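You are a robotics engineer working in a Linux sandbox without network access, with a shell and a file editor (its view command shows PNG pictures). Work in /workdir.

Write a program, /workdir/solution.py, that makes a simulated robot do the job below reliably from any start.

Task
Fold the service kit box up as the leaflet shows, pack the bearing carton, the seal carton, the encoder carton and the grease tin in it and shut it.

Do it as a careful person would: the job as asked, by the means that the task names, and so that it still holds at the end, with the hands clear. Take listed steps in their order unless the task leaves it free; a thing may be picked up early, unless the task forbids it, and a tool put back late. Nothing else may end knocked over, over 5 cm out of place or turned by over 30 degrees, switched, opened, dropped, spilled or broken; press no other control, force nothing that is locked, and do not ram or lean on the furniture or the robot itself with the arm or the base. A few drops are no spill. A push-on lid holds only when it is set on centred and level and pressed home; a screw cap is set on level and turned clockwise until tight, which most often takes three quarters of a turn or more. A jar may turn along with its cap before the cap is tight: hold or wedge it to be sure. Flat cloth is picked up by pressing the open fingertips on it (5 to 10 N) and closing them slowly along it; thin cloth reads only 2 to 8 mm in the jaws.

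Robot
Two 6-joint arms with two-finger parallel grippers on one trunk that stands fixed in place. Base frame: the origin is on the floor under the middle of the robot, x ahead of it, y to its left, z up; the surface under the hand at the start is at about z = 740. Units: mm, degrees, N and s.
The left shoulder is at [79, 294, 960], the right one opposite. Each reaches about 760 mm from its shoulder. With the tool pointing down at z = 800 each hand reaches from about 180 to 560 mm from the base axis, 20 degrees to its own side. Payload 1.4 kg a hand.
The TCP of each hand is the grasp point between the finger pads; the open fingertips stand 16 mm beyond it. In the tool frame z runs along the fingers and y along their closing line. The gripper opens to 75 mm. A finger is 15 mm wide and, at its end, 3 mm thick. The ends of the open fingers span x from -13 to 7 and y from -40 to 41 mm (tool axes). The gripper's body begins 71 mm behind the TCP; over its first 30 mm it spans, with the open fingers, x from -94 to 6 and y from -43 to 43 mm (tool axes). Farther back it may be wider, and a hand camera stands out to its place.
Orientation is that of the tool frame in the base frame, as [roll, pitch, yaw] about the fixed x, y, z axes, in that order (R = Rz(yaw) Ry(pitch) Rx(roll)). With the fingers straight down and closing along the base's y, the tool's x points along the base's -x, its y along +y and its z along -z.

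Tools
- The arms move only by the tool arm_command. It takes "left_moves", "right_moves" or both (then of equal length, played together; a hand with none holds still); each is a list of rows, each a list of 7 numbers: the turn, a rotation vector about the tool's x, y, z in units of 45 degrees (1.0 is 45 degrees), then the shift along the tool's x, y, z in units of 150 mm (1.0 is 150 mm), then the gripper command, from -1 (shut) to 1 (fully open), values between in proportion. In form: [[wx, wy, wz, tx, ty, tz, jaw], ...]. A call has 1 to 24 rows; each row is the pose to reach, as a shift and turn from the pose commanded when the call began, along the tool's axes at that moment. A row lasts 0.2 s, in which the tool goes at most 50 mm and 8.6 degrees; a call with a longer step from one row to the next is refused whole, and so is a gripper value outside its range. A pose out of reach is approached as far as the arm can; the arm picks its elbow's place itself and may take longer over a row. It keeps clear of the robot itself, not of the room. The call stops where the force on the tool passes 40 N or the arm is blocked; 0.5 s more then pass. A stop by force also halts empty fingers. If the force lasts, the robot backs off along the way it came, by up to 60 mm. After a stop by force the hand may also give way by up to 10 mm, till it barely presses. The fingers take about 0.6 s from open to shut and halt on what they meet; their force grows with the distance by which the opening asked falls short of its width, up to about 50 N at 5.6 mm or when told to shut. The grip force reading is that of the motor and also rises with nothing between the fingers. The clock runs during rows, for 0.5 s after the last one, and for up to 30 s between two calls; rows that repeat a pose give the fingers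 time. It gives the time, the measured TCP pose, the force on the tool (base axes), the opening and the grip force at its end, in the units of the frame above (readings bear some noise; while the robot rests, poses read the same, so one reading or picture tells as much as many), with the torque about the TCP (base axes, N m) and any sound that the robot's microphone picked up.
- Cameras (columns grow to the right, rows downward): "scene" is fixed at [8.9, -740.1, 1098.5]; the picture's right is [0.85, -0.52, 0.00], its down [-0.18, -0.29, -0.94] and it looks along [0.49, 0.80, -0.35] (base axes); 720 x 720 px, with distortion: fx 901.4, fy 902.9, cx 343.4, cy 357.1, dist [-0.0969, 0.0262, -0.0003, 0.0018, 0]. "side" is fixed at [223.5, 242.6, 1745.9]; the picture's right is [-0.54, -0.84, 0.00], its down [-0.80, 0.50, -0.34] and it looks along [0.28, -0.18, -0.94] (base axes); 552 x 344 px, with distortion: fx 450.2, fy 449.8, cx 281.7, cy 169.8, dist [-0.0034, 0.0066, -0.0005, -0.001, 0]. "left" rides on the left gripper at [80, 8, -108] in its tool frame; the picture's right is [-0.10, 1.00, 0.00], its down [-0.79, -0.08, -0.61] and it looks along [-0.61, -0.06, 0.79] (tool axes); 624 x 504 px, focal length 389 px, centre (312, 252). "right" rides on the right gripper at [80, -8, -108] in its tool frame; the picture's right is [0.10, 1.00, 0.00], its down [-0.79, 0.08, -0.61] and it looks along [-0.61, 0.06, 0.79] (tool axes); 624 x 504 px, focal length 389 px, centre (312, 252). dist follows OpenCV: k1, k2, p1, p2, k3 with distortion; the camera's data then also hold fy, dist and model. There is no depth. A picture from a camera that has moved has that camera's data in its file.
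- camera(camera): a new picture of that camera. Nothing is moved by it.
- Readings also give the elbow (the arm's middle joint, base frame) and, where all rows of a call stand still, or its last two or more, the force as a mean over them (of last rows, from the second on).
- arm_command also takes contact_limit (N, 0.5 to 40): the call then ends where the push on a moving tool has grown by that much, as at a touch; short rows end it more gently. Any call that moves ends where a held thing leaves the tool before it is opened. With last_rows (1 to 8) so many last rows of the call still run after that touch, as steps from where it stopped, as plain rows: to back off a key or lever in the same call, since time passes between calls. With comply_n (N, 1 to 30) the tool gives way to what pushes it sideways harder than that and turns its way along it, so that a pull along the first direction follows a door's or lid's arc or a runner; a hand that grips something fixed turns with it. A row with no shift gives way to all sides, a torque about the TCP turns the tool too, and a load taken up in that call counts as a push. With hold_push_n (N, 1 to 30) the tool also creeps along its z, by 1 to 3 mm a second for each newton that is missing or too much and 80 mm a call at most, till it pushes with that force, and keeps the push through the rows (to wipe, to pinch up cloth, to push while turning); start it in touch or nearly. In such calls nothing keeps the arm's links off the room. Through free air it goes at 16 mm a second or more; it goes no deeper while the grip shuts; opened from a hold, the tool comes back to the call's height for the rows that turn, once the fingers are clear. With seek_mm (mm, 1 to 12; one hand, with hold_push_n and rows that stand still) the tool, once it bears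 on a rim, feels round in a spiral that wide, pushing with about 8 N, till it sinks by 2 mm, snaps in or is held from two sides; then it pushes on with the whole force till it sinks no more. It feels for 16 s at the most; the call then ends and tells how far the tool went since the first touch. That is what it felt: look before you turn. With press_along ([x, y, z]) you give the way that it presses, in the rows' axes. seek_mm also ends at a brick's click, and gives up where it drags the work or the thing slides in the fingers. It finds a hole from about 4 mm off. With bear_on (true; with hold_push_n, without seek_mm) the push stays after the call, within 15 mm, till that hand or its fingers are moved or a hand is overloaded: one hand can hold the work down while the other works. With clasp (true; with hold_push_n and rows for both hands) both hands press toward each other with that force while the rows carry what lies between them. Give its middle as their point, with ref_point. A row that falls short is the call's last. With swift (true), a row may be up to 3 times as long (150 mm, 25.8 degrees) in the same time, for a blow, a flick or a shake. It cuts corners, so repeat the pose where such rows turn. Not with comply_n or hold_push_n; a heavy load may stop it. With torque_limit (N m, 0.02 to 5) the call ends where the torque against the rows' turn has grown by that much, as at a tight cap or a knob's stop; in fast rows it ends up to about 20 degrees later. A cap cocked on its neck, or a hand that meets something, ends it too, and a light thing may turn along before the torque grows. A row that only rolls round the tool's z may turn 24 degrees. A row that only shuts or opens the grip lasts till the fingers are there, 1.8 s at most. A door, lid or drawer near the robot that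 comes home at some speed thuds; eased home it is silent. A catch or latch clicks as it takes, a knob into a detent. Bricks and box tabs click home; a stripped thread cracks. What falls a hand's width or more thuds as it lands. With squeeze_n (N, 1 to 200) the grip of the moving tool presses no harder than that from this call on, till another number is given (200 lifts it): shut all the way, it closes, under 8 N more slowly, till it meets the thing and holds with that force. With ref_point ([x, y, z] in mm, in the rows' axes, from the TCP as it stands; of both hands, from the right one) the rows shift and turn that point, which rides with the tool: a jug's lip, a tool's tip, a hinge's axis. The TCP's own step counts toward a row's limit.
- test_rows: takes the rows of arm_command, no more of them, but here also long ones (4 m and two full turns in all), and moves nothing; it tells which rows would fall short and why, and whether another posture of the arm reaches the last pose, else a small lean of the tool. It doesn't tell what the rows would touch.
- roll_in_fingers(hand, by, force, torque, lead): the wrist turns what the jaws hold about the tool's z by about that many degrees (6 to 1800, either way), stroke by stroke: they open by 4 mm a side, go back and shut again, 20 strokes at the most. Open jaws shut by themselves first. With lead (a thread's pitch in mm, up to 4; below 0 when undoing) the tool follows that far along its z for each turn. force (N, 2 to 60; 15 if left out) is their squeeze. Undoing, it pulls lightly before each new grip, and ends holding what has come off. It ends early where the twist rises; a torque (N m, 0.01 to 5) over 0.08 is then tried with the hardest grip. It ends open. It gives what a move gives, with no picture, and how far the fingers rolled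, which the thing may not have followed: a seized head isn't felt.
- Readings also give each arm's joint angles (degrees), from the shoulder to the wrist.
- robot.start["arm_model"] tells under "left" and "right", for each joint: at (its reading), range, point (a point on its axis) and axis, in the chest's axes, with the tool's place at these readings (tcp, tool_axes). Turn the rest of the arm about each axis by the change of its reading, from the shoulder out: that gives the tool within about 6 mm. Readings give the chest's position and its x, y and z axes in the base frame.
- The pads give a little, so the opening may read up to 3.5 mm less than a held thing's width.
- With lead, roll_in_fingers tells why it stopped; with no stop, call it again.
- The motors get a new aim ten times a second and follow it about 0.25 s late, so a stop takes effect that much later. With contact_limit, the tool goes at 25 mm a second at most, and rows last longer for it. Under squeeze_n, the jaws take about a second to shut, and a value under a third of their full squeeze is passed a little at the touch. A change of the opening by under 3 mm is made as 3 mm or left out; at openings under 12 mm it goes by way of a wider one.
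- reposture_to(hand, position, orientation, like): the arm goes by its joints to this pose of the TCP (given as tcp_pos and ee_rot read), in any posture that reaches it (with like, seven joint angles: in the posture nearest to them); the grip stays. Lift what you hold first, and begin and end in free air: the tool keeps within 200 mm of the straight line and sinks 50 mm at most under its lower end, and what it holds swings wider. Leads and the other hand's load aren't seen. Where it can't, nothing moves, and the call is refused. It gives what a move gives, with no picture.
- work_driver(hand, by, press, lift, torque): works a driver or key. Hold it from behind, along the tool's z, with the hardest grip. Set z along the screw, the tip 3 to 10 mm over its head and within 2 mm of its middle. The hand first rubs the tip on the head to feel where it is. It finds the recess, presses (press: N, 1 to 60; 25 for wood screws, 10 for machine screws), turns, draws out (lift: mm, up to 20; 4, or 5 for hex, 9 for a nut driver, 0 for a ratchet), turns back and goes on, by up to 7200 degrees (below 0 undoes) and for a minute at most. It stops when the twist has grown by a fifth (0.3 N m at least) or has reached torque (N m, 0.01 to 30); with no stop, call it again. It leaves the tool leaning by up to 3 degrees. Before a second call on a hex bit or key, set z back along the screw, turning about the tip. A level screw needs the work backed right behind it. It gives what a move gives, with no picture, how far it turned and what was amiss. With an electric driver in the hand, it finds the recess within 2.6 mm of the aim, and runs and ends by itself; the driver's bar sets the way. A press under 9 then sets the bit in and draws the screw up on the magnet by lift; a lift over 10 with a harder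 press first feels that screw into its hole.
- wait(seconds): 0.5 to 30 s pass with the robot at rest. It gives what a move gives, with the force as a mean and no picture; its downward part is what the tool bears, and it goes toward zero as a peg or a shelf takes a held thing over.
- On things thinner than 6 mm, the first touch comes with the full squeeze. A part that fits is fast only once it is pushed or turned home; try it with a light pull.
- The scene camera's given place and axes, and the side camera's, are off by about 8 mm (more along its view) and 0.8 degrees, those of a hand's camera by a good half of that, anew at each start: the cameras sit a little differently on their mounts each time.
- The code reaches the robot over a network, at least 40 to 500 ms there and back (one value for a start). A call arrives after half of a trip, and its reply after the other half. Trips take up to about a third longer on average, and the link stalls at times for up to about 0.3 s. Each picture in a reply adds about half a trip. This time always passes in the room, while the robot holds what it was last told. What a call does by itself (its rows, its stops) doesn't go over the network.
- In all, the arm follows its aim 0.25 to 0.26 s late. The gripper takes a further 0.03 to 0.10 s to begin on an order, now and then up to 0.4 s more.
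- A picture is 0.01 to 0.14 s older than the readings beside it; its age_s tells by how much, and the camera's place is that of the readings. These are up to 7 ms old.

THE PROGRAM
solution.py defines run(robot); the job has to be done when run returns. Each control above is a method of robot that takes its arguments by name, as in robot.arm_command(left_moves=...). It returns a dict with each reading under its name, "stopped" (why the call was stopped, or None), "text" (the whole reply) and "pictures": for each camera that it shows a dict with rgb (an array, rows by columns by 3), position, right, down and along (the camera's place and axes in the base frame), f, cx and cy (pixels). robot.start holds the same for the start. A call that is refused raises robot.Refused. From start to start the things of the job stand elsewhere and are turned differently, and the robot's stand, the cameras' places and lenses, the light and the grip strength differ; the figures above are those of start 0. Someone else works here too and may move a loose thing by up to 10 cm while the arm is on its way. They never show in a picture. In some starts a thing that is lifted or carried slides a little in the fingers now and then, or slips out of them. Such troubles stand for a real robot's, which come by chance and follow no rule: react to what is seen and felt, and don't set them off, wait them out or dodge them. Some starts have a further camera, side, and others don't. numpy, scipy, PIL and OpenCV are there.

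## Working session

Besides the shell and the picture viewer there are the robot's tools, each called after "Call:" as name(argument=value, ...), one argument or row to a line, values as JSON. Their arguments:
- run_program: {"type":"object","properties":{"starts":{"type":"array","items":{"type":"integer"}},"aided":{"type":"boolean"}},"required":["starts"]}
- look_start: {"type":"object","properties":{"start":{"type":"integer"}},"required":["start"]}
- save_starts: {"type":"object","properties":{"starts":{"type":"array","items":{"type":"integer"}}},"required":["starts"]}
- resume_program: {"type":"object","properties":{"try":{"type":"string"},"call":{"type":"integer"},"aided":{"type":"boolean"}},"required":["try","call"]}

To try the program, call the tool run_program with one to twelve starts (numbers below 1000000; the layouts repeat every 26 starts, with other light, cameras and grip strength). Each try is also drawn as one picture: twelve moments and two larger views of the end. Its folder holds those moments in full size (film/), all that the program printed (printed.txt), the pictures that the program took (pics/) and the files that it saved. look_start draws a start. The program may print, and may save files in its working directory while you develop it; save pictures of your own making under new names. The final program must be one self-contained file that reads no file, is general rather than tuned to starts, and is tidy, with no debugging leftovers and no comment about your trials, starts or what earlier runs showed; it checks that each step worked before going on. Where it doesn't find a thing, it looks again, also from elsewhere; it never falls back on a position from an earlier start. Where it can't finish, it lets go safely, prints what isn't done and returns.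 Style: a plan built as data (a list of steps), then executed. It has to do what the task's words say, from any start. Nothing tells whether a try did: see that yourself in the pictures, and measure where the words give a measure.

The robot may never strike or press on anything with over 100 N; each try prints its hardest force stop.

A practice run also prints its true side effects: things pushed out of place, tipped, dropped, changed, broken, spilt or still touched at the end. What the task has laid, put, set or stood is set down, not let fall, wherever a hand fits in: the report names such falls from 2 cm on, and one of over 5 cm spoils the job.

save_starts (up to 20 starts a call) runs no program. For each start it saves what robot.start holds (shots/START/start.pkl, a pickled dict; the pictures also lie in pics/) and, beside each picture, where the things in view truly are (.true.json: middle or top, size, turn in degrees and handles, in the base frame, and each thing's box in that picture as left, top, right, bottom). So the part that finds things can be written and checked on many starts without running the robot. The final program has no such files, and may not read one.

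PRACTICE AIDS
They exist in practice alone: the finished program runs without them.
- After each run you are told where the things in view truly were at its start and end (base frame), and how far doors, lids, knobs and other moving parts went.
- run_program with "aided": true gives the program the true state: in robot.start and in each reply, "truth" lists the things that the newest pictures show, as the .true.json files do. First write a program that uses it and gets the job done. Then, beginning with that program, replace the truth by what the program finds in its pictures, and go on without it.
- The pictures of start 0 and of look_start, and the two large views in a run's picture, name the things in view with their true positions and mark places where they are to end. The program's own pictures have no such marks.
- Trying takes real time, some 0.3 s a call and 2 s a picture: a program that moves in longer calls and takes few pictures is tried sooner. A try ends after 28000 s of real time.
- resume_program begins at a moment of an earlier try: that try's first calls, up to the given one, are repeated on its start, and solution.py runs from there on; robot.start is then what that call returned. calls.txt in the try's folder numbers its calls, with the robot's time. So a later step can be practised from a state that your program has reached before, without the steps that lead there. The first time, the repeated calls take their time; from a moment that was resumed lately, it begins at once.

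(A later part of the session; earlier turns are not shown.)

```bash
cd /workdir/dev; cat p7d_lid.py x3.py dbg.py; cat ../tmp/t11.py
```

```text
# ------------------------------------------------------------------ the lid

class LidStep(Step):
    """The helping hand holds the box by a wall, at its front."""

    def touched(self):
        return family("back")

    def creases(self):
        return {"back": (0, 45), "lid": (0, 15)}

    def progress(self, job):
        return lid_slope(job.box)

    def spoilt(self, job):
        return self.progress(job) < 7

    def helpers(self, job, box):
        return hold_ways(box, {"front": (-40, 0, 40), "side+": (-48,), "side-": (-48,)})

    def act(self, job, worker, helper):
        grip = hold(job, helper)
        job.move(helper.hand, replace(grip, force=-12 * EZ))
        job.approach(worker)
        self.work(job, worker)
        release(job, helper.hand, grip)
        job.look(worker.hand, helper.hand, folds=self.creases())


class Peel(LidStep):
    """Take the lid off the table by its flap."""

    def prepare(self, job):
        """A back ear that has been knocked out would lock the back wall."""
        for ear in ("back ear+", "back ear-") * (self.tries < 2):
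            job.review({ear: (55, 105)})
            if job.box.angles[ear] < 79:
                raise Trouble("a back ear stands in its way")

    @staticmethod
    def path(box, crease, end):
        shapes = [box.folded({"back": back, "lid": min(back / 2, 10), "flap": box.angles["flap"] - min(back / 4, 5)})
                  for back in np.linspace(box.angles["back"], end, 8)]
        return [wall_grip(crease, shape, 0) for shape in shapes]

    def workers(self, job, box):
        ways = []
        for (hand, crease, cost), end in product(stances(box, "flap", (-25, 0, 25)), (55, 48, 42)):
            path = self.path(box, crease, end)
            goals = [drawn_back(path[0], 55), drawn_back(path[0], 0), path[-1], drawn_back(path[2], 55)]
            ways.append(Way(hand, goals, cost + (55 - end) / 8 * (1 + self.tries), (crease, end)))
        return ways

    def work(self, job, way):
        hand, path = way.hand, self.path(job.box, *way.detail)
        shift = job.aim(hand, drawn_back(path[0], 35))
        job.move(hand, path[0].shifted(shift, jaw=36), step=20)
        job.move(hand, path[0].shifted(shift), hold=3, squeeze_n=20)
        job.move(hand, *path)
        job.aim(hand, path[-1], 3)
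        job.move(hand, *path[:1:-1], *(drawn_back(path[2], by) for by in (0, 0, 55)))


# The lid's way: the back wall's angle and the lid's, how far along the lid the leading fingertip is,
# the hand's roll, its opening and its push. At the end the other finger stands behind the back wall.
LID_WAY = np.array([(8, 0, 125, -70, 0, 0), (20, 2, 124, -70, 0, 0.5), (32, 6, 120, -70, 0, 1), (50, 9, 100, -66, 0, 1.5),
                    (75, 10, 78, -58, 0, 2), (91, 14, 62, -48, 0, 2.5), (90, 30, 60, -42, OPEN, 2.5), (90, 45, 60, -38, OPEN, 3),
                    (90, 68, 60, -38, OPEN, 3.5), (90, 90, 60, -34, OPEN, 6)])
LOWEST_LID = 14.0  # the least slope under which the hand fits; a lower lid is wedged up
FLEX = 0.4  # mm that a fingertip yields to each newton without the readings showing it


def lid_slope(box):
    return box.angles["back"] + box.angles["lid"]


def lid_goal(box, crease, slope):
    """The leading fingertip on the lid's outer face, when the lid has turned this far in all."""
    back, lid, along, roll, jaw, push = (np.interp(slope, LID_WAY[:, :2].sum(1), column) for column in LID_WAY.T)
    crease, shape = crease.on(box), box.folded({"back": back, "lid": lid})
    off = np.interp(slope, (8, 22, 38, 140, 150), (17, 11, 4, 3.5, 1.5))
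    point = shape.on("lid", crease.stance[0], LID_V + along, FLEX * push - off)
    return Goal(point, crease.axes(roll), jaw, vec(0, crease.camera * jaw / 2, TIP), push * crease.ray(slope + 90))


def push_ways(box, end):
    ways = []
    for hand, crease, _ in stances(box, "back", (-30, 0, 30), (-40, -25, -10, 10, 25, 40)):
        goals = [lid_goal(box, crease, slope) for slope in np.linspace(max(lid_slope(box), LOWEST_LID), end, 5)]
        behind = goals[0].slack().shifted(85 * crease.out)
        ways.append(Way(hand, [behind] + goals, (abs(crease.lean) + abs(crease.stance[0])) / 60, crease))
    return ways


def push_lid(job, way, begin, end, shifts):
    for slope in [s for s in (30, 50, 70, 88, 104, 120, 135, 144, 150, 155) if begin + 3 < s <= end]:
        job.track({way.hand: lid_goal(job.box, way.detail, slope)}, shifts, step=20)
        job.note("  slope %.0f" % slope, shifts[way.hand].round(), job.arms[way.hand].load.round(), job.spy.angles())


def get_under_lid(job, way):
    first = lid_goal(job.box, way.detail, max(lid_slope(job.box), LOWEST_LID))
    job.move(way.hand, first.shifted(job.aim(way.hand, first.slack().shifted(85 * way.detail.out), 2) - 3 * EZ))


class Raise(LidStep):
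    """Push the lid up till the back wall stands, which sets its crease."""

    def workers(self, job, box):
        return push_ways(box, 104)

    def rank_helpers(self, job, ways, box):
        return job.plan(ways, box.folded({"back": 90, "lid": 18}))

    def work(self, job, way):
        get_under_lid(job, way)
        push_lid(job, way, lid_slope(job.box), 104, {way.hand: np.zeros(3)})
        back = [lid_goal(job.box, way.detail, slope).slack() for slope in (85, 70, 55, 40)]
        job.move(way.hand, *back, back[-1].shifted(70 * way.detail.out))


class Shut(Step):
    """One hand pushes the lid over. The other one first keeps the box from sliding, then steers the flap in."""
    LEAN = 54.0
    # The lid's slope, the flap's angle, the push on the flap, the slope that the lid is pushed to, and the added press on it.
    TUCKING = ((152, 76, 1, 149, 0), (153, 88, 3.5, 149, 0), (154, 100, 6, 148, 0), (154, 108, 7.5, 148.5, 0), (154, 108, 7.5, 150, 0),
               (158, 108, 7.5, 154, 0), (162, 107, 7.5, 159, 0), (166, 104, 7, 163, 1), (168, 103, 7, 165, 2), (171, 96, 4, 168, 2))

    def done(self, job):
        """Only the flap's hold inside the front wall keeps the lid down."""
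        return lid_slope(job.box) > 172

    def touched(self):
        return family("back")

    def creases(self):
        return {"back": (20, 95), "lid": (0, 95)}

    def from_front(self, box, v, height, push=0.0):
        """The open hand leans so far that its fingers' sloping edges stand upright."""
        return Goal(box.at(0, v, height), tool_axes(box.yaw - 90, self.LEAN), OPEN, vec(-5, 0, TIP), push * box.axes[:, 1])

    def on_flap(self, box, slope, flap, push):
        """The fingertips on the flap's outer face. The push takes the lid back till its wings meet the ears."""
        shape = box.folded({"back": 90 - min(push, 4), "lid": slope - 90 + min(push, 4), "flap": flap})
        _, v, height = (shape.on("flap", 0, FLAP_V + np.interp(slope, (158, 166), (33, 27)), FLEX * push - CARD / 2) - box.at(0, 0)) @ box.axes
        return self.from_front(box, v, max(height, 63), push)

    def workers(self, job, box):
        return push_ways(box, 160)

    def helpers(self, job, box):
        goals = [self.from_front(box, v, height) for v, height in ((-116, 39), (-81, 39), (-61, 76))]
        return [Way(hand, goals) for hand in HANDS]

    def rank_helpers(self, job, ways, box):
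        return job.plan(ways, box, family("back"))

    def tuck(self, job, worker, front, shift):
        """Bend the flap in, lower it behind the front wall, and press the lid home if it has gone in."""
        box, rear, ahead, seen = job.box, worker.hand, -job.box.axes[:, 1], lid_slope(job.box)
        shifts = {rear: shift, front: job.aim(front, self.on_flap(box, seen + 1, box.angles["flap"], 0).shifted(18 * ahead))}
        for slope, flap, push, pushed_to, press in self.TUCKING:
            on_flap = self.on_flap(box, max(slope + (seen - 150) * np.clip((166 - slope) / 12, 0, 1), seen), flap, push)
            on_lid = lid_goal(box, worker.detail, pushed_to)
            on_lid = replace(on_lid, force=on_lid.force + 0.5 * push * ahead - press * EZ)
            job.track({front: on_flap, rear: on_lid}, shifts, 0.5, step=10)
            job.note("  tuck", slope, flap, [job.miss(h, g).round() for h, g in ((front, on_flap), (rear, on_lid))], [job.arms[h].load.round() for h in (front, rear)], job.spy.angles())
        free, home = on_flap.slack().shifted(shifts[front]), job.miss(rear, on_lid)[2] > -7
        at = lambda slope, by=shifts[rear]: lid_goal(box, worker.detail, slope).shifted(by)
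        job.follow({front: [free, free.shifted(40 * ahead + 6 * EZ)], rear: [at(172) if home else at(161, shift)]}, step=12)
        if home:
            job.move(rear, at(180), step=12, hold=3)
        job.follow({front: [self.from_front(box, -125, 100)], rear: [at(150, shift)]}, step=12)

    def check(self, job, *hands):
        """See whether the lid stays down, and else how it and its flap stand."""
        flap = job.box.angles["flap"]
        job.belief.assume([FOLD["flap"]], 88, 12.0)
        job.look(*hands, folds={"back": (70, 95), "lid": (45, 95)})
        if not self.done(job):
            job.belief.assume([FOLD["flap"]], min(flap, 65), 10.0)
            job.look(*hands, folds={"flap": (45, 80)})
        return self.done(job)

    def act(self, job, worker, helper):
        front, rear, shifts = helper.hand, worker.hand, {worker.hand: np.zeros(3)}
        job.approach(helper)
        ahead, stop = -job.box.axes[:, 1], self.from_front(job.box, -HALF_V + 1, 39)
        job.move(front, stop.shifted(job.aim(front, stop.shifted(10 * ahead)) - ahead), step=8)
        job.approach(worker)
        get_under_lid(job, worker)
        push_lid(job, worker, lid_slope(job.box), 135, shifts)
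        job.move(front, job.arms[front].goal.shifted(25 * ahead), self.from_front(job.box, -112, 100))
        push_lid(job, worker, 135, 150, shifts)
        job.look(front, folds={"back": (80, 95), "lid": (45, 80)})
        job.ck()
        for _ in range(4):
            self.tuck(job, worker, front, shifts[rear])
            if self.check(job, front):
                break
        job.move(rear, job.arms[rear].goal.slack().shifted(50 * EZ - 30 * ahead))
        if not self.check(job, front, rear):
            raise Trouble("it did not stay shut")


TRUE={'side-':'left side','side+':'right side','front ear-':'left front ear','front ear+':'right front ear','back ear-':'left back ear','back ear+':'right back ear','front':'front wall','top':'wall top','inner':'inner wall','back':'back wall','lid':'lid','wing-':'left lid wing','wing+':'right lid wing','flap':'lid flap'}
SHORT={n:''.join(w[0] for w in n.split())+(n[-1] if n[-1] in '+-' else n[1]) for n in TRUE}
import time,copy
HELP=False; DEEP=False
def defl(a): return '%.0fmm %.0f°'%(np.linalg.norm(a.commanded[0]-a.read_tcp),np.linalg.norm(turn_of(a.commanded[1].T@a.read_axes)))
def plain(v):
    if isinstance(v,(Goal,Block)): return ('$',type(v).__name__,dict(v.__dict__))
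    return {k:plain(x) for k,x in v.items()} if isinstance(v,dict) else copy.deepcopy(v)
def unplain(v):
    if isinstance(v,tuple) and len(v)==3 and isinstance(v[0],str) and v[0]=='$': return globals()[v[1]](**v[2])
    return {k:unplain(x) for k,x in v.items()} if isinstance(v,dict) else copy.deepcopy(v)
def state(j): return plain({'arms':{h:a.__dict__ for h,a in j.arms.items()},'belief':{k:v for k,v in j.belief.__dict__.items() if k!='body'},'job':{k:v for k,v in j.__dict__.items() if k not in('body','arms','belief','spy','t0','plan_')}})
def set_state(j,d):
    d=unplain(d); j.__dict__.update(d['job']); j.belief.__dict__.update(d['belief'])
    for h,a in j.arms.items(): a.__dict__.update(d['arms'][h])
class Aided(Job):
    def __init__(s,spy):
        if not {'left','right'}<=set(spy.start.get('pictures') or {}): spy.start=pickle.load(open('/workdir/shots/17/start.pkl','rb'))
        super().__init__(spy); s.spy=spy; s.t0=time.time()
    def compare(s):
        T=s.spy.T; b=s.box
        if '' not in T: return 'box %.0f,%.0f,%.1f '%(*b.centre,b.yaw)+' '.join('%s=%.0f'%(SHORT[n],b.angles[n]) for n in TRUE if b.angles[n]>1.5)
        t=T['']; out='box %.0f,%.0f,%.0f d(%.0f,%.0f,%.1f) '%(*b.centre,b.yaw,*(b.centre-t['centre'][:2]),wrap(2*(b.yaw-t['yaw']))/2)
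        for n in TRUE:
            v=T.get(TRUE[n],{'now':0})['now']
            if max(v,b.angles[n])>1.5: out+='%s=%.0f%s '%(SHORT[n],v,'(%+.0f)'%(b.angles[n]-v) if abs(b.angles[n]-v)>2.5 else '')
        return out
    def survey(s):
        views=super().survey(); T=s.spy.T
        s.spy.say('survey',s.compare(),'edge',s.edge,[agreement(v,s.box) for v in views],[(n[0],None if b is None else (b.centre-T[n]['centre'] if n in T else b.centre)[:2].round().tolist()) for n,b in s.things.items()],{h:a.error.round(1).tolist() for h,a in s.arms.items()},'t=%.0f/%.0f'%(s.body.reply['time'],time.time()-s.t0)); s.ck()
    def look(s,*cams,**kw):
        d,n,t=state(s),s.spy.n,time.process_time(); tips={h:(a.at()-s.box.at(0,0))@s.box.axes for h,a in s.arms.items()}; views=None
        try:
            views=super().look(*cams,**kw); return views
        finally:
            pickle.dump((d,cams,kw,dict(s.spy.T),s.spy.n),open(f'look_{n}.pkl','wb'))
            jump=[((s.arms[h].at()-s.box.at(0,0))@s.box.axes-tips[h]).round().astype(int).tolist() for h in cams if h in HANDS]
            s.spy.say('look',''.join(c[0] for c in cams),','.join(SHORT[n] for n in named(kw.get('folds') or {})),jump,'LOST' if views is None else [agreement(v,s.box) for v in views],s.compare(),'t=%.0f/%.0f/%.1f'%(s.body.reply['time'],time.time()-s.t0,time.process_time()-t))
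            if HELP and '' in s.spy.T:
                for n in TRUE:
                    v=s.spy.T.get(TRUE[n],{'now':0})['now']
                    if abs(v-s.box.angles[n])>6: s.belief.assume([FOLD[n]],v,1.0); s.spy.say('HELPED',n)
    def note(s,tag,*a):
        if len(a)==2 and isinstance(a[1],Crease):
            h,c=a; m=s.arms[h]; o=s.arms[other(h)]; R=m.pose()[1]; f=lambda off:'(%.0f,%.0f)'%((m.at(off)-c.point)@c.out,(m.at(off)-c.point)@c.up)
            s.spy.say('  ',tag,'out',f(c.outer_tip(m.width)),'in',f(c.inner_tip(m.width)),'ph%.0f'%math.degrees(math.atan2(R[:,2]@c.out,-R[:,2]@c.up)),'w%.0f S%.0f'%(m.width,m.grip),m.load.round().astype(int).tolist(),defl(m),'|',o.load.round().astype(int).tolist(),s.spy.angles())
            if DEEP:
                dq=inverse(h,*m.commanded)-m.q; pl,sp,tcp,_=chain(h,m.q); J=np.hstack([np.cross(sp,tcp-pl)/1000,sp]); W=-np.r_[m.load,s.body.reply[h+'_wrist_torque']]
                s.spy.say('      dq',dq.round(1).tolist(),'Kdq',(np.radians(dq)*JOINT_STIFFNESS).round(2).tolist(),'tau',(J@W).round(2).tolist())
        else: s.spy.say(tag,*a)
    def ck(s): pickle.dump((state(s),s.spy.T),open(f'ck_{s.spy.n}.pkl','wb')); s.spy.say('CHECKPOINT',s.spy.n)
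    def back(s,run,n):
        d,s.spy.T=pickle.load(open(f'/workdir/runs/{run}/ck_{n}.pkl','rb')); set_state(s,d); s.spy.n=n
def from_step(job,name,count=99,attempts=1):
    global ATTEMPTS, effort
    ATTEMPTS=attempts; keep=effort; effort=lambda *a:(0,None); plan=make_plan(job); effort=keep
    job.spy.say('LEFT',[str(s) for s in carry_out(job,plan[[str(s) for s in plan].index(name):][:count])])


# ---- development aids
import pickle, os, glob
class Spy:
    """Wraps the robot: counts calls, keeps the truth, logs."""
    def __init__(s, robot):
        s.r=robot; s.start=robot.start; s.Refused=robot.Refused; s.n=0; s.T={}; s.log=[]; s.take(robot.start); s.f=open('trace.txt','w')
    def take(s, r):
        new={t['name'].replace('service kit box','').strip():t for t in r.get('truth') or []}
        s.T.update(new)
        if '' in s.T:
            b=s.T['']; R=rot(EZ,b['yaw']); loc=lambda p:(np.array(p)-b['centre'])@R
            for child,parent,k,sg,h in (('lid','back wall',1,1,81.6),('wall top','front wall',1,-1,81.6)):
                if child in new and parent not in new:
                    p=loc(new[child]['pivot']); s.T[parent]={'now':math.degrees(math.atan2(p[2],sg*p[k]-h))}
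    def __getattr__(s, name):
        def call(**kw):
            r=getattr(s.r,name)(**kw); s.n+=1; s.take(r)
            s.log.append((s.n,name,{k:v for k,v in r.items() if k!='pictures'},{c:{k:v for k,v in p.items() if k!='rgb'} for c,p in (r.get('pictures') or {}).items()}))
            for x in r['text'].split('\n'):
                if 'reach' in x or 'heard' in x or 'leant' in x or x.startswith('stopped'): s.say('   !',x[:150])
            return r
        return call
    def say(s,*a):
        print(s.n,*a,file=s.f); s.f.flush()
    def ang(s,*names): return '/'.join('%.0f'%s.T[x]['now'] if x in s.T else '?' for x in names)
    def box(s):
        t=s.T['']; return vec(t['centre'][0],t['centre'][1],743),t['yaw']
    def angles(s):
        if '' not in s.T: return ''
        t=s.T['']; return ' '.join(f"{''.join(w[0] for w in k.split())}={v['now']:.0f}" for k,v in s.T.items() if 'now' in v and abs(v['now'])>1.5)+" @%.0f,%.0f,%.0f"%(*t['centre'][:2],t['yaw'])
    def dump(s): pickle.dump(s.log,open('log.pkl','wb'))
exec(open('/workdir/dev/replay.py').read())
import re
ims=[]
for run in sys.argv[1:]:
    R=Replay(run); L=open(R.dir+'/trace.txt').read().split('\n'); name=None
    looks=sorted(int(f.split('_')[-1][:-4]) for f in glob.glob(R.dir+'/look_*.pkl'))
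    for l in L:
        if '== pack' in l: name=' '.join(l.split()[3:5]); hand='left' if "'left'" in l else 'right'; desc=re.sub(r"np.float64|[\[\]'() ]|left|right",'',l[l.index('['):])
        if '  set ' in l:
            n=int(l.split()[0]); k=max(x for x in looks if x<n); k2=min(x for x in looks if x>=n)
            d,cams,kw,T,n1=pickle.load(open(f'{R.dir}/look_{k}.pkl','rb')); j=R.job(); set_state(j,d); R.n=k
            vs=j.look(hand) if False else [j.belief.view(hand)]; j.belief.follow(vs,{},2); a=j.arms[hand]; pad=a.at(PAD); half=SIZES[name]/2
            lean=np.degrees(np.arccos(-a.pose()[1][2,2]))
            foot=pad[2]-(3.5+(a.pose()[1]@(PAD-tip_point(lean)))[2])
            t=find_thing(vs,name,pad,30,foot)
            T2=None
            for kk in [x for x in looks if x>=n]:
                e=pickle.load(open(f'{R.dir}/look_{kk}.pkl','rb'))[3]
                if name in e and '' in e and abs(e[name]['centre'][2]-755)<8 and np.linalg.norm(np.array(e[name]['centre'][:2])-e['']['centre'][:2])<90: T2=e; break
            tr=None if T2 is None else ((np.array(T2[name]['centre'])-T2['']['centre'])@rot(EZ,j.box.yaw))[:2]-CELLS[name]
            m=re.search(r'\[(.*?)\]',l)[1].split(); miss=(np.array(m,float)@j.box.axes)[:2]
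            print(run[4:],n,name[0],hand[0],desc,'inhand',None if t is None else ((t.centre-pad)@j.box.axes)[:2].round(),'setmiss',miss.round(),'true err',None if tr is None else tr.round())
            if len(ims)<6: ims.append(picture_of(vs[0]))
sheet(ims,'/workdir/tmp/o.png',3,420)
```

```bash
cd /workdir/dev; cat p7c_hem.py; cat replay.py
```

```text
# ----------------------------------------------------- the rolled front wall
# Its state is the front wall's angle and the curl: the sum of the two creases of its top.
# The first of these is the softer one and bends first.

FRONT_PANELS = ("front", "top", "inner", "side+", "side-", "front ear+", "front ear-")


def curled(box, wall, curl):
    top = min(0.83 * curl, 88)
    return box.folded({"front": wall, "top": top, "inner": curl - top})


class FrontStep(Step):
    """The helping hand holds the floor down behind the working one."""

    def helpers(self, job, box):
        spots = [(u, v, np.clip(800 / (HALF_V - v) + 4, 12, 16)) for u, v in product((-45, -15, 15, 45), (-5, 20, 45))]
        return pin_ways(box, spots, 14 * box.axes[:, 1])

    def creases(self):
        return {"front": (10, 92), ("top", "inner"): (15, 92)}

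    def spoilt(self, job):
        return False

    def mismatch(self, worker, helper):
        return 2 * (helper.detail[1] / 45) ** 2 + ((helper.detail[0] - worker.detail.stance[0]) / 50) ** 2


class Curl(FrontStep):
    """The outer finger's pad pushes on the inner wall's edge and takes it off the table, by `least` millimetres."""
    EDGE_V, JAW = -192.2, 40.0
    # How the three creases bend as the edge goes up, and the push that this takes.
    SHAPES = ((0, 0, 0, 8), (6, 6, 6, 10), (10, 14, 12, 11), (11, 26, 15, 11), (11, 38, 16, 9), (11, 50, 17, 7), (10, 60, 18, 5))

    def path(self, box, crease):
        """The push aims at the front wall's crease, so that the three panels buckle and don't rise as one."""
        path, rest = [], max(box.angles["top"] + box.angles["inner"], 0)
        for wall, top, inner, push in self.SHAPES:
            shape = box.folded({"front": wall + max(box.angles["front"], 0), "top": top + rest * (1 - top / 90), "inner": inner})
            edge = shape.on("inner", crease.stance[0], self.EDGE_V, -CARD / 2)
            force = push * (crease.point - edge) / np.linalg.norm(crease.point - edge) + 2 * EZ * (0 < top < 10)
            point = edge - np.clip(self.edge_height(box), 0, 22) * EZ
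            path.append(Goal(point, crease.axes(0.4 * top - 10), self.JAW, crease.outer_tip(self.JAW), force))
        return [path[0].slack().shifted(11 * crease.out)] + path

    def edge_height(self, box):
        return box.on("inner", 0, self.EDGE_V, -CARD / 2)[2] - TABLE

    def progress(self, job):
        return self.edge_height(job.box)

    def done(self, job):
        return self.progress(job) > self.least and job.box.angles["top"] + job.box.angles["inner"] > 20 - 4 * self.tries

    def touched(self):
        return family("front")

    def creases(self):
        return {"front": (0, 25), "top": (0, 55)}

    def workers(self, job, box):
        ways = []
        for hand, crease, cost in stances(box, "front", (-15, 0, 15), (-20, -8, 8, 20, 32)):
            path = self.path(box, crease)
            ways.append(Way(hand, [path[0].shifted(60 * EZ), *path[:2], path[-1]], cost, crease))
        return ways

    def act(self, job, worker, helper):
        hand, down = worker.hand, pin(job, helper)
        job.approach(worker)
        crease = worker.detail.on(job.box)
        beside, *path = self.path(job.box, crease)
        shift = job.aim(hand, beside.shifted(6 * EZ)) * LEVEL
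        job.move(hand, beside.shifted(shift, force=-4 * EZ), step=8)
        braced(job, hand, [replace(path[0], force=path[0].force - 3 * EZ)], shift, down, step=10, hold=2)
        job.note("touch", hand, crease)
        for part in (path, path[-1:]):
            shift = shift + 0.8 * np.clip(braced(job, hand, part, shift, down, step=20), -12, 12)
            job.note("", hand, crease)
        away = replace(worker.goals[0], point=beside.point + 85 * EZ + 15 * crease.out)
        job.follow({hand: [path[-1].slack().shifted(15 * crease.out), away], helper.hand: [down]}, step=45)
        job.look(hand, folds=self.creases())
        unpin(job, helper.hand, down)


class Hoist(FrontStep):
    """Take the inner wall by its faces, curl it over, and draw the front wall up by it."""

    @staticmethod
    def path(box, crease):
        def goal(wall, curl):
            point = curled(box, wall, curl).on("inner", crease.stance[0], -ROLL_V - 30)
            return Goal(point, crease.axes(np.clip(wall + curl - 90, -58, 18)), 0)

        first = box.angles["front"], box.angles["top"] + box.angles["inner"]
        return [goal(*shape) for shape in (first, (10, 60), (8, 80), (5, 108), (25, 90), (45, 66), (62, 50), (45, 47), (30, 46))]

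    def done(self, job):
        angles = job.box.angles
        return angles["front"] > self.least and angles["top"] + angles["inner"] > 33

    def outcome(self, box):
        return curled(box, self.angle, 46)

    def workers(self, job, box):
        ways = []
        for hand, crease, cost in stances(box, "front", (-15, 0, 15), (-20, -8, 8, 20, 32)):
            path = self.path(box, crease)
            goals = [drawn_back(path[0], 60), drawn_back(path[0], 0), path[3], path[6], drawn_back(path[-1], 45)]
            ways.append(Way(hand, goals, cost, crease))
        return ways

    def act(self, job, worker, helper):
        hand, down = worker.hand, pin(job, helper)
        job.approach(worker)
        path = self.path(job.box, worker.detail.on(job.box))
        shift = job.aim(hand, drawn_back(path[0], 35))
        job.move(hand, drawn_back(path[0], 0).shifted(shift), step=20)
        job.move(hand, path[0].shifted(shift), hold=3, squeeze_n=40)
        for part in (path[1:4], path[3:4], path[4:7], path[6:7]):
            shift = shift + 0.8 * np.clip(braced(job, hand, part, shift, down), -20, 20)
            job.note("", hand, worker.detail)
        job.move(hand, *path[7:], *(drawn_back(path[-1], by) for by in (0, 0, 45)))
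        job.look(hand, folds={"front": (0, 50), "top": (20, 60)})
        unpin(job, helper.hand, down)


class Roll(FrontStep):
    """Stand the front wall up, roll its inner wall in over the ears, and press the tabs home."""
    LEAN = -20.0
    # The hand's roll, the outer fingertip's height, the opening, and how hard the hand pushes inward and down.
    CLOSING = ((-66, 36, 66, 8, 2), (-54, 31, 62, 6, 3), (-43, 29, 59, 3, 4), (-30, 26, 54, 1, 6), (-16, 23, 47, 1, 8),
               (-4, 20, 37, 3, 10), (0, 15, 30, 5, 12), (0, 9, 25, 6, 14))
    # The opening, the squeeze that brings the tabs over their slots, and the press on the wall's top.
    LATCHING = ((0, 50, 0), (0, 13, 0), (0, 13, 12), (0, 13, 22), (0, 13, 33), (15, 13, 30), (24, 13, 26))

    @staticmethod
    def raising(box, crease):
        """The outer fingertip stands the front wall up, while the inner one passes over the inner wall."""
        path, rest = [], np.clip(box.angles["front"], 22, 60)
        for wall in [*np.linspace(rest, 80, 8), 85]:
            normal, push = crease.ray(wall + 90), min(0.16 * (wall - rest), 0.06 * wall + 1.7)
            force = push * (normal - np.interp(wall, (45, 65), (0, 0.45)) * crease.ray(wall))
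            path.append(Goal(crease.point + 45 * crease.ray(wall) - 1.5 * normal, crease.axes(-61 - wall / 12), OPEN, crease.outer_tip(OPEN), force))
        return [path[0].shifted(40 * crease.out)] + path

    def closing(self, crease):
        """The outer fingertip backs the front wall. The hand rolls about it and the jaws close,
        so that the inner fingertip bears on the inner wall's face and takes it round and down over the ears."""
        path = []
        for roll, high, width, inward, press in self.CLOSING:
            outer, axes = crease.point + high * EZ + CARD * crease.out, crease.axes(roll)
            span = axes @ (crease.inner_tip(width) - crease.outer_tip(width))
            force = -max(inward, 7 * bool(self.tries)) * crease.out - press * EZ
            path.append(Goal(outer, axes, width, crease.outer_tip(width), force, np.cross(span, -press * EZ) / 1000))
        return path

    def latching(self, box, crease, jaw, press=0.0):
        """The hand leans over till its body bears on the wall's top."""
        axes, tips, heel = Crease(box, "front", *crease.stance[:2], self.LEAN).axes(0), vec(-5, 0, TIP), vec(-94, 0, -71)
        lever = axes @ (heel - tips)
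        return Goal(crease.point + (WALL + 3 - lever[2]) * EZ - 3.5 * crease.out, axes, jaw, tips,
                    -press * EZ - 4 * crease.out, np.cross(lever, -press * EZ) / 1000)

    def touched(self):
        return FRONT_PANELS

    def outcome(self, box):
        return box.folded({**dict.fromkeys(FRONT_PANELS, 89.5), "top": 81, "inner": 98})

    def progress(self, job):
        return 0.0

    def done(self, job):
        return job.box.angles["front"] > 84 and job.box.angles["top"] + job.box.angles["inner"] > 165

    def workers(self, job, box):
        ways = []
        for camera, lean, hand in product((1, -1), (-8, 0, 8, 20, 32), HANDS):
            crease = Crease(box, "front", -40 * camera, camera, lean)
            up, close = self.raising(box, crease), self.closing(crease)
            goals = [up[0].shifted(20 * EZ + 15 * crease.out), up[1], up[-1], close[0], close[4], close[-1],
                     self.latching(box, crease, 10, 30), wall_grip(crease, self.outcome(box), 40).shifted(60 * EZ)]
            ways.append(Way(hand, goals, abs(lean) / 60, crease))
        return ways

    def act(self, job, worker, helper):
        hand, arm, down = worker.hand, job.arms[worker.hand], pin(job, helper)
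        job.approach(worker)
        box, crease = job.box, worker.detail.on(job.box)

        def check():
            tip = arm.at(crease.outer_tip(arm.width)) - crease.point
            if tip[2] > WALL - 2 or tip @ crease.out < -8:
                raise Trouble("the fingertip has slipped over the wall's top")

        start, *path = self.raising(box, crease)
        shift, turn = job.aim(hand, start), 0.0
        for goal in path:
            shift = shift + 0.6 * braced(job, hand, [goal], shift, down, step=12)
            job.note("", hand, crease)
        job.ck()
        job.body.sounds.clear()
        for goal in self.closing(crease):
            for _ in range(3):
                check()
                told = goal.shifted(shift, axes=rot(crease.axis, turn) @ goal.axes)
                job.follow({hand: [told], helper.hand: [bracing(down, goal.force)]}, step=15, squeeze_n=35)
                miss, lag = job.miss(hand, goal), turn_of(goal.axes @ arm.pose()[1].T) @ crease.axis
                shift, turn = np.clip(shift + 0.5 * miss, -30, 30), np.clip(turn + 0.6 * lag, -14, 14)
                job.note("w%.0f" % goal.jaw, hand, crease)
                if np.radians(lag) * goal.jaw - miss[2] < 5 and miss @ crease.out > -5:
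                    break
        check()
        job.ck()
        leant = self.latching(box, crease, 25).shifted(5 * EZ)
        job.follow({hand: [goal.slack().shifted(shift * LEVEL / 2), leant], helper.hand: [down]}, step=15)
        shift = np.clip(job.miss(hand, leant), -8, 8) * LEVEL
        job.note("leant", hand, crease)
        for jaw, squeeze, press in 4 * self.LATCHING:
            if "click" not in job.body.sounds:
                job.body.move(hand, self.latching(box, crease, jaw, press).shifted(shift), step=15, hold=4 if squeeze > 20 else 1, squeeze_n=squeeze)
                job.note("w%d s%d p%d" % (jaw, squeeze, press), hand, crease)
        latched = "click" in job.body.sounds
        job.belief.fast = FRONT_PANELS * latched
        for name in job.belief.fast:
            job.belief.assume([FOLD[name]], self.outcome(box).angles[name], 0.5)
        free = self.latching(box, crease, 40).slack().shifted(shift)
        job.move(hand, replace(free, jaw=arm.jaw), free, free, worker.goals[-1])
        unpin(job, helper.hand, down)
        if latched:
            job.look(hand, "scene")
        else:
            job.review(self.creases())
"""Offline replay of a try's pictures."""
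import sys,glob,pickle,os,time,cv2,numpy as np
sys.path.insert(0,'/workdir/dev')
for f in ['p1_math','p1b_shape','p2_robot','p3_box','p4_see','p5_belief','p5b_find','p6_plan']+sorted(os.path.basename(p)[:-3] for p in glob.glob('/workdir/dev/p7*.py'))+['dbg','x3']: exec(compile(open(f'/workdir/dev/{f}.py').read(),f,'exec'))
import util
np.set_printoptions(precision=1,suppress=True,linewidth=190)
class Replay:
    Refused=ValueError
    def __init__(s,run):
        s.dir=glob.glob(f'/workdir/runs/{run}')[0]; s.log={e[0]:e for e in pickle.load(open(s.dir+'/log.pkl','rb'))}; s.n=min(s.log)-1
        files=sorted((f for f in glob.glob(s.dir+'/pics/*.png') if not os.path.basename(f).startswith('000_')),key=lambda f:int(os.path.basename(f).split('_')[0]))
        cams=[n for n,e in s.log.items() if e[1]=='camera']; s.files=dict(zip(cams[::-1],files[::-1]))
        i=int(s.dir.split('start')[1].split('_')[0]); s.start=util.load(i%26); s.start['truth']=list(util.truth(i%26).values())
        for c in list(s.start['pictures']):
            if os.path.exists(f'{s.dir}/pics/000_{c}.png'): s.start['pictures'][c]=util.loadpic(f'{s.dir}/pics/000_{c}.png')
    def pic(s,n):
        c,p=next(iter(s.log[n][3].items())); assert c in s.files[n]; return c,dict(p,rgb=cv2.imread(s.files[n])[...,::-1].copy())
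    def arm_command(s,**k): s.n+=1; return s.log[s.n][2]
    def camera(s,camera):
        n=s.n+1
        if n in s.log and s.log[n][1]=='camera' and camera in s.log[n][3]: s.n=n
        else:
            n=[m for m in s.files if camera in s.log[m][3] and abs(m-s.n)<=4 and all(s.log[j][1]=='camera' for j in range(min(m,s.n),max(m,s.n)+1))]
            if not n: raise Trouble('no such picture: '+camera)
            n=n[0]
        return dict(s.log[n][2],pictures=dict([s.pic(n)]))
    def job(s):
        os.chdir('/workdir/tmp'); spy=Spy(s); j=Job(spy); j.spy=spy; return j
def overlay(v,box,colour=(255,0,255),im=None):
    if im is None: im=picture_of(v)
    panels,places,pixel,normal,_=edge_lines(v,box); ok=box.first_hit(v.camera.position,placed(box,panels,places)-v.camera.position)>.99
    for p in pixel[ok]: cv2.circle(im,tuple((p*8).astype(int)),7,colour,-1,cv2.LINE_AA,3)
    return im
_init=View.__init__
def _keep(s,name,picture,casts): _init(s,name,picture,casts); s.raw=picture['rgb']
View.__init__=_keep
def picture_of(v):
    c=v.given; im=np.ascontiguousarray(v.raw).copy()
    return cv2.undistort(im,np.array([[c.focal[0],0,c.centre[0]],[0,c.focal[1],c.centre[1]],[0,0,1]]),c.distortion) if c.distortion.any() else im
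def crop(v,box,im,size=(624,504)):
    if v.name in HANDS: return im
    p=v.camera.project(box.outline()); c=(p.min(0)+p.max(0))/2; z=min(size/(np.ptp(p,axis=0)+30)); return cv2.warpAffine(im,np.array([[z,0,size[0]/2-z*c[0]],[0,z,size[1]/2-z*c[1]]]),size)
from snaps import sheet
```

```bash
cd /workdir/dev; cat p1_math.py p1b_shape.py p2_robot.py
```

```text
import math
import re
from contextlib import suppress
from dataclasses import dataclass, field, fields, replace
from functools import partial
from itertools import product

import cv2
import numpy as np
from scipy.spatial.transform import Rotation

EX, EY, EZ = np.eye(3)
HANDS = ("left", "right")


# ---------------------------------------------------------------- geometry

def vec(*values):
    return np.array(values, float)


def unit(v):
    return np.asarray(v, float) / np.linalg.norm(v)


def sind(a):
    return np.sin(np.radians(a))


def cosd(a):
    return np.cos(np.radians(a))


def rot(axis, degrees):
    """Rotation matrix about a unit axis; an array of angles gives a stack."""
    x, y, z = axis
    k = np.array([[0, -z, y], [z, 0, -x], [-y, x, 0.0]])
    a = np.radians(degrees)[..., None, None]
    return np.eye(3) + np.sin(a) * k + (1 - np.cos(a)) * (k @ k)


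def turn_of(matrix):
    return np.degrees(Rotation.from_matrix(matrix).as_rotvec())


def turned_by(turn):
    return Rotation.from_rotvec(np.radians(turn)).as_matrix()


def wrap(degrees):
    return (degrees + 180.0) % 360.0 - 180.0


def heading(v):
    return math.degrees(math.atan2(v[1], v[0]))


def corners(*ranges):
    return np.array(list(product(*ranges)), float)


def apply(matrices, vectors):
    return np.einsum("...ij,...j->...i", matrices, vectors)


def tool_axes(facing, lean=0.0, roll=0.0):
    """Fingers down with the camera side toward the heading `facing`. The hand's body
    then leans toward the camera side by `lean`, and to the left of it by `roll`."""
    return rot(EZ, facing) @ rot(EX, -roll) @ rot(EY, lean) @ np.diag([1.0, -1.0, -1.0])


# -------------------------------------------------------------- kinematics

ARM_BASE = {"left": vec(60, 300, 960), "right": vec(60, -300, 960)}
SHOULDER_OFFSET, UPPER_ARM, WRIST_LINK = 20.0, 264.0, 74.0
FOREARM = vec(245, 0, 60)
WRIST_IN_TOOL = vec(-44, 0, -166.3)
TOOL_AT_REST = np.diag([-1.0, 1.0, -1.0])
JOINT_LOW = vec(-145, -88, 29, -88, -88, -118)
JOINT_HIGH = vec(145, 118, 175, 88, 88, 118)
JOINT_STIFFNESS = vec(80, 80, 80, 20, 10, 10)  # N m / rad
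WRIST_TORQUE = 3.3  # N m that a wrist joint can exert


def chain(hand, q):
    """Places and axes of the six joints, and the pose of the TCP."""
    q = np.asarray(q, float)
    r1 = rot(EZ, q[..., 0])
    r2 = r1 @ rot(EY, q[..., 1])
    r3 = r2 @ rot(EY, q[..., 2] - 90)
    r4 = r3 @ rot(EY, q[..., 3] - 90)
    r5 = r4 @ rot(EX, -q[..., 4])
    axes = r5 @ rot(EZ, -q[..., 5]) @ TOOL_AT_REST
    shoulder = ARM_BASE[hand] + SHOULDER_OFFSET * r1[..., 0]
    elbow = shoulder + UPPER_ARM * r2[..., 2]
    knuckle = elbow + r3 @ FOREARM
    wrist = knuckle - WRIST_LINK * r4[..., 2]
    places = np.stack([ARM_BASE[hand] + 0 * wrist, shoulder, elbow, knuckle, wrist, wrist], -2)
    pitch = r1[..., 1]
    spins = np.stack([r1[..., 2], pitch, pitch, pitch, -r4[..., 0], -r5[..., 2]], -2)
    return places, spins, wrist - axes @ WRIST_IN_TOOL, axes


def forward(hand, q):
    return chain(hand, q)[2:]


def inverse(hand, tcp, axes):
    """Joint angles for a pose. Beyond reach the elbow angle runs on below its range."""
    w = tcp + axes @ WRIST_IN_TOOL - ARM_BASE[hand]
    q1 = np.degrees(np.arctan2(w[..., 1], w[..., 0]))
    m = rot(EZ, -q1) @ axes @ TOOL_AT_REST
    q5 = np.degrees(np.arcsin(np.clip(m[..., 1, 2], -1, 1)))
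    pitch = np.degrees(np.arctan2(m[..., 0, 2], m[..., 2, 2]))
    q6 = np.degrees(np.arctan2(-m[..., 1, 0], m[..., 1, 1]))
    out = np.hypot(w[..., 0], w[..., 1]) - SHOULDER_OFFSET + WRIST_LINK * sind(pitch)
    up = w[..., 2] + WRIST_LINK * cosd(pitch)
    fore, span = np.linalg.norm(FOREARM), np.hypot(out, up)
    cos_bend = (span ** 2 - UPPER_ARM ** 2 - fore ** 2) / (2 * UPPER_ARM * fore)
    bend = np.degrees(np.arccos(np.clip(cos_bend, -1, 1)))
    q2 = np.degrees(np.arctan2(out, up) - np.arctan2(fore * sind(bend), UPPER_ARM + fore * cosd(bend)))
    q3 = bend + heading(FOREARM[::2])
    q4 = wrap(pitch + 180 - q2 - q3)
    return np.stack([q1, q2, q3 - np.maximum(span - UPPER_ARM - fore, 0) / 3, q4, q5, q6], -1)


def joint_room(q):
    """Degrees left to the nearest end of a joint's range."""
    return np.minimum(q - JOINT_LOW, JOINT_HIGH - q).min(-1)


def yielding(hand, q, point, force, moment):
    """How far the joints give under a load, and how far that takes the TCP."""
    places, spins, tcp, _ = chain(hand, q)
    turns = (apply(np.cross(spins, point[..., None, :] - places), force) / 1000 + apply(spins, moment)) / JOINT_STIFFNESS
    give = (np.cross(spins, tcp[..., None, :] - places) * turns[..., None]).sum(-2)
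    return np.degrees(turns), np.linalg.norm(give, axis=-1)


# ------------------------------------------------------ the robot's shape
# The arm is a string of balls. Finger and hand balls are given as x, (y,) z, radius in the tool frame.

TIP_BALLS = np.array([(1, 13, 2), (3, 3, 3), (-12, 4, 3), (2, -8, 4), (-22, -6, 4)], float)
FINGER_BALLS = np.array([(1, -19, 5), (-1, -31, 7), (-4, -46, 10), (-36, -18, 5), (-52, -30, 6),
                         (-70, -42, 7), (-87, -48, 8), (-22, -30, 7), (-30, -46, 10), (-55, -48, 9)], float)
HAND_BALLS = np.array([(x, y, -78, 14) for x in (-80, -56, -32, -8) for y in (-30, 0, 30)]
                      + [(-44, 0, z, 32) for z in (-112, -140, -168)]
                      + [(15, 0, -128, 10), (48, 0, -128, 10), (84, 0, -124, 22)], float)
JAW_BALLS = np.array([(x, s, z, r) for group in (TIP_BALLS, FINGER_BALLS) for x, z, r in group for s in (-1, 1)])
RADII = np.r_[JAW_BALLS[:, 3], HAND_BALLS[:, 3], [36] * 3, [30] * 2, [38], [31] * 6, [40] * 2, [35] * 6]
BULK = RADII + 18 * (np.arange(len(RADII)) == 50)  # the wrist motor ends in a flat face, whose rim stands out
TIPS, FINGERS, HAND, UPPER = np.s_[:10], np.s_[10:30], np.s_[:51], np.s_[-8:]
BEYOND_TIPS, BEYOND_FINGERS, BELOW_ELBOW = np.s_[10:], np.s_[30:], np.s_[:54]
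OUTERMOST = np.r_[2, 3, 14, 15, 22, 23, 30, 32, 33, 35, 36, 38, 39, 41:59]


def balls(hand, q, jaw):
    places, spins, tcp, axes = chain(hand, q)
    shoulder, elbow, knuckle, wrist = (places[..., k, :] for k in (1, 2, 3, 4))
    out = -spins[..., 4, :]
    crank = elbow + rot(EZ, q[..., 0]) @ rot(EY, q[..., 1] + q[..., 2] - 90) @ vec(60, 0, 60)
    tool = np.broadcast_to(np.vstack([JAW_BALLS, HAND_BALLS])[:, :3], q.shape[:-1] + (48, 3)).copy()
    tool[..., :30, 1] *= np.asarray(jaw)[..., None] / 2 + JAW_BALLS[:, 3]
    arm = [wrist + d * out for d in (10, 42, 72)] + [wrist + 60 * out + s * (knuckle - wrist - 60 * out) for s in (0.35, 0.7)]
    arm += [knuckle + s * (crank - knuckle) for s in np.arange(7) / 7] + [crank]
    arm += [elbow + s * (shoulder - elbow) for s in np.arange(7) / 6]
    return np.concatenate([tool @ np.swapaxes(axes, -1, -2) + tcp[..., None, :], np.stack(arm, -2)], -2)


def ball_gaps(a, b, part_a=np.s_[:], part_b=np.s_[:]):
    """The narrowest gap between two strings of balls."""
    a, b = a[..., part_a, :].astype(np.float32), b[..., part_b, :].astype(np.float32)
    squares = (a * a).sum(-1)[..., None] + (b * b).sum(-1)[..., None, :] - 2 * a @ np.swapaxes(b, -1, -2)
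    return (np.sqrt(np.maximum(squares, 0)) - (RADII[part_a, None] + RADII[part_b]).astype(np.float32)).min((-1, -2))


def trunk_gap(points):
    """The gap to the space that the robot keeps free round its stand."""
    front = np.where(np.arange(len(RADII)) < len(JAW_BALLS), 176, 160)[BELOW_ELBOW]
    ahead, above = points[..., BELOW_ELBOW, 0] - front, points[..., BELOW_ELBOW, 2] - 920
    return (np.hypot(np.maximum(ahead, 0), np.maximum(above, 0)) - RADII[BELOW_ELBOW]).min(-1)


# ------------------------------------------------------------------ motion

OPEN, TIP = 75.0, 16.0
WORK_MIDDLE = vec(400, 0, 750)
MOST_GIVE = 102.0  # an arm that trails its command by much more counts as blocked


def true_pose(hand, q, error):
    """The TCP's pose, given the errors of the six readings and of the arm's mount."""
    tcp, axes = forward(hand, q + error[:6])
    tilt = turned_by(error[9:12])
    return (tcp - WORK_MIDDLE) @ tilt.T + WORK_MIDDLE + error[6:9], tilt @ axes


class Trouble(Exception):
    """A step did not go as planned."""


@dataclass
class Goal:
    """A point of the tool, where it is to be, and the force it is to exert there."""
    point: np.ndarray
    axes: np.ndarray
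    jaw: float
    offset: np.ndarray = field(default_factory=lambda: vec(0, 0, TIP))
    force: np.ndarray = field(default_factory=lambda: np.zeros(3))
    moment: np.ndarray = field(default_factory=lambda: np.zeros(3))

    @property
    def tcp(self):
        return self.point - apply(self.axes, self.offset)

    @classmethod
    def stack(cls, goals):
        return cls(*(np.array([getattr(g, f.name) for g in goals], float) for f in fields(cls)))

    def slack(self, **changes):
        return replace(self, force=0 * self.force, moment=0 * self.moment, **changes)

    def shifted(self, by, **changes):
        return replace(self, point=self.point + by, **changes)

    def toward(self, other, share):
        mix = lambda a, b: a + (b - a) * share
        offset = mix(self.offset, other.offset)
        axes = self.axes @ turned_by(turn_of(self.axes.T @ other.axes) * share)
        return Goal(mix(self.point, other.point), axes, mix(self.jaw, other.jaw), offset,
                    mix(self.force, other.force), mix(self.moment, other.moment))


class Arm:
    """One arm: what it was last told, what it reads, and how far the readings are off."""

    def __init__(self, name, reply):
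        self.name = name
        self.error = np.zeros(12)
        self.read(reply)
        self.commanded = (self.read_tcp, self.read_axes)
        self.jaw = min(self.width, OPEN)
        self.settle()

    def read(self, reply):
        get = lambda key: np.array(reply[f"{self.name}_{key}"], float)
        self.read_tcp = get("tcp_pos")
        self.read_axes = Rotation.from_euler("xyz", get("ee_rot"), degrees=True).as_matrix()
        self.q = inverse(self.name, self.read_tcp, self.read_axes)
        self.width, self.grip = float(get("grip_width")), float(get("finger_force"))
        self.load, self.torque = get("ft_force"), get("wrist_torque")

    def has_let_up(self):
        """Whether its load shows that the arm no longer aims where it was told. It does so after a stop, and when jaws open from a hold."""
        turns, _ = yielding(self.name, self.q, self.read_tcp, -self.load, -self.torque)
        borne, told = forward(self.name, self.q + turns)[0] - self.read_tcp, self.commanded[0] - self.read_tcp
        return np.linalg.norm(told) > 35 and borne @ told < 0.3 * told @ told

    def pose(self):
        return true_pose(self.name, self.q, self.error)

    def at(self, offset=(0, 0, TIP)):
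        tcp, axes = self.pose()
        return tcp + axes @ np.asarray(offset, float)

    def settle(self):
        """Take the commanded pose as the start of the next path."""
        tcp, axes = true_pose(self.name, inverse(self.name, *self.commanded), self.error)
        self.goal = Goal(tcp + TIP * axes[:, 2], axes, self.jaw)

    def demands(self, goal):
        """The joint readings at a goal, how much farther the joints are sent for its force, and the way that this asks of the TCP."""
        back = turned_by(-self.error[9:])
        tcp, point = ((p - WORK_MIDDLE - self.error[6:9]) @ back.T + WORK_MIDDLE for p in (goal.tcp, goal.point))
        q = inverse(self.name, tcp, back @ goal.axes)
        turns, give = yielding(self.name, q, point, goal.force, goal.moment)
        return q - self.error[:6], turns * (MOST_GIVE / np.maximum(give, MOST_GIVE))[..., None], give

    def joints_for(self, goal):
        return sum(self.demands(goal)[:2])


class Body:
    """Both arms and the cameras."""

    def __init__(self, robot):
        self.robot = robot
        self.reply = robot.start
        self.arms = {h: Arm(h, robot.start) for h in HANDS}
        self.sounds = []

    def picture(self, camera):
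        return self.robot.camera(camera=camera)["pictures"][camera]

    def align(self, hand):
        """Give a hand its commanded pose outright, so that its next rows begin from a known one."""
        arm = self.arms[hand]
        position, axes = arm.commanded
        with suppress(self.robot.Refused):
            self.reply = self.robot.reposture_to(hand=hand, position=position.tolist(), like=list(self.reply[f"{hand}_joint angles"]),
                                                 orientation=Rotation.from_matrix(axes).as_euler("xyz", degrees=True).tolist())
            arm.read(self.reply)

    def paced(self, stops, step, turn):
        """Rows through the stops, given as (joint angles, jaw) per hand, none of them too long."""
        rows = {h: [(inverse(h, *self.arms[h].commanded), self.arms[h].jaw)] for h in stops}
        for k in range(max(map(len, stops.values()))):
            legs = {h: (rows[h][-1], s[min(k, len(s) - 1)]) for h, s in stops.items()}
            count = 1
            for h, ((a, _), (b, _)) in legs.items():
                tcp, axes = forward(h, np.clip(np.linspace(a, b, 21), JOINT_LOW, JOINT_HIGH))
                turns = turn_of(axes[:-1].transpose(0, 2, 1) @ axes[1:])
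                count = max(count, math.ceil(20 * np.linalg.norm(np.diff(tcp, axis=0), axis=1).max() / step),
                            math.ceil(20 * np.linalg.norm(turns, axis=1).max() / turn))
            for h, ((a, jaw_a), (b, jaw_b)) in legs.items():
                rows[h] += zip(np.linspace(a, b, count + 1)[1:], np.linspace(jaw_a, jaw_b, count + 1)[1:])
        return {h: r[1:] for h, r in rows.items()}

    def play(self, stops, step=45.0, turn=8.0, carrying=False, **options):
        """Run the hands through their stops together. True if they got to the end."""
        while all(stops.values()):
            rows, moves, last = self.paced(stops, step, turn), {}, {}
            for h, r in rows.items():
                tcp0, axes0 = self.arms[h].commanded
                moves[f"{h}_moves"] = []
                for q, jaw in r[:24]:
                    tcp, axes = forward(h, np.clip(q, JOINT_LOW, JOINT_HIGH))
                    row = [*turn_of(axes0.T @ axes) / 45, *axes0.T @ (tcp - tcp0) / 150,
                           np.clip(2 * jaw / OPEN - 1, -1, 1)]
                    moves[f"{h}_moves"].append([float(x) for x in row])
                    last[h] = (tcp, axes), jaw
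            try:
                self.reply = reply = self.robot.arm_command(**moves, **options)
            except self.robot.Refused as refusal:
                raise Trouble(str(refusal)) from None
            self.sounds += re.findall(r"click|thud|crack", "".join(re.findall(r"heard:.*", reply["text"])))
            short = [h for h in rows if f"{h} hand out of reach" in reply["text"]]
            for h, arm in self.arms.items():
                opened = h in rows and arm.grip > 5 and last[h][1] > arm.width + 3
                arm.read(reply)
                if h in rows:
                    arm.commanded, arm.jaw = last[h]
                if reply["stopped"] and h in rows or h in short or (reply["stopped"] or opened) and arm.has_let_up():
                    self.robot.say("   ! let up", h, (arm.commanded[0] - arm.read_tcp).round(), arm.load.round())
                    arm.commanded = (arm.read_tcp, arm.read_axes)
            for h in short * (not reply["stopped"]):
                self.align(h)
            slipped = re.search(r"row (\d+).*held thing left", reply["stopped"] or "")
            if short or reply["stopped"] and (carrying or not slipped):
                for h in rows:
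                    self.arms[h].settle()
                return False
            done = min(int(slipped[1]), len(r) - 1) if slipped else 24
            stops = {h: r[done:] for h, r in rows.items()}
        return True

    def follow(self, paths, step=30.0, turn=6.0, hold=0, **options):
        """Move the hands through their goals together, on straight lines."""
        stops = {h: [] for h in paths}
        for k in range(max(map(len, paths.values()))):
            legs = {h: (self.arms[h].goal, p[min(k, len(p) - 1)]) for h, p in paths.items()}
            count = 1
            for h, (a, b) in legs.items():
                (p0, r0), (p1, r1) = (forward(h, self.arms[h].joints_for(g)) for g in (a, b))
                count = max(count, math.ceil(np.linalg.norm(p1 - p0) / step),
                            math.ceil(np.linalg.norm(turn_of(r0.T @ r1)) / turn))
            for h, (a, b) in legs.items():
                goals = [a.toward(b, (i + 1) / count) for i in range(count)]
                stops[h] += [(self.arms[h].joints_for(g), g.jaw) for g in goals]
                self.arms[h].goal = b
        return self.play({h: s + s[-1:] * hold for h, s in stops.items()}, 48.0, 8.4, **options)

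    def move(self, hand, *goals, **options):
        return self.follow({hand: goals}, **options)
```

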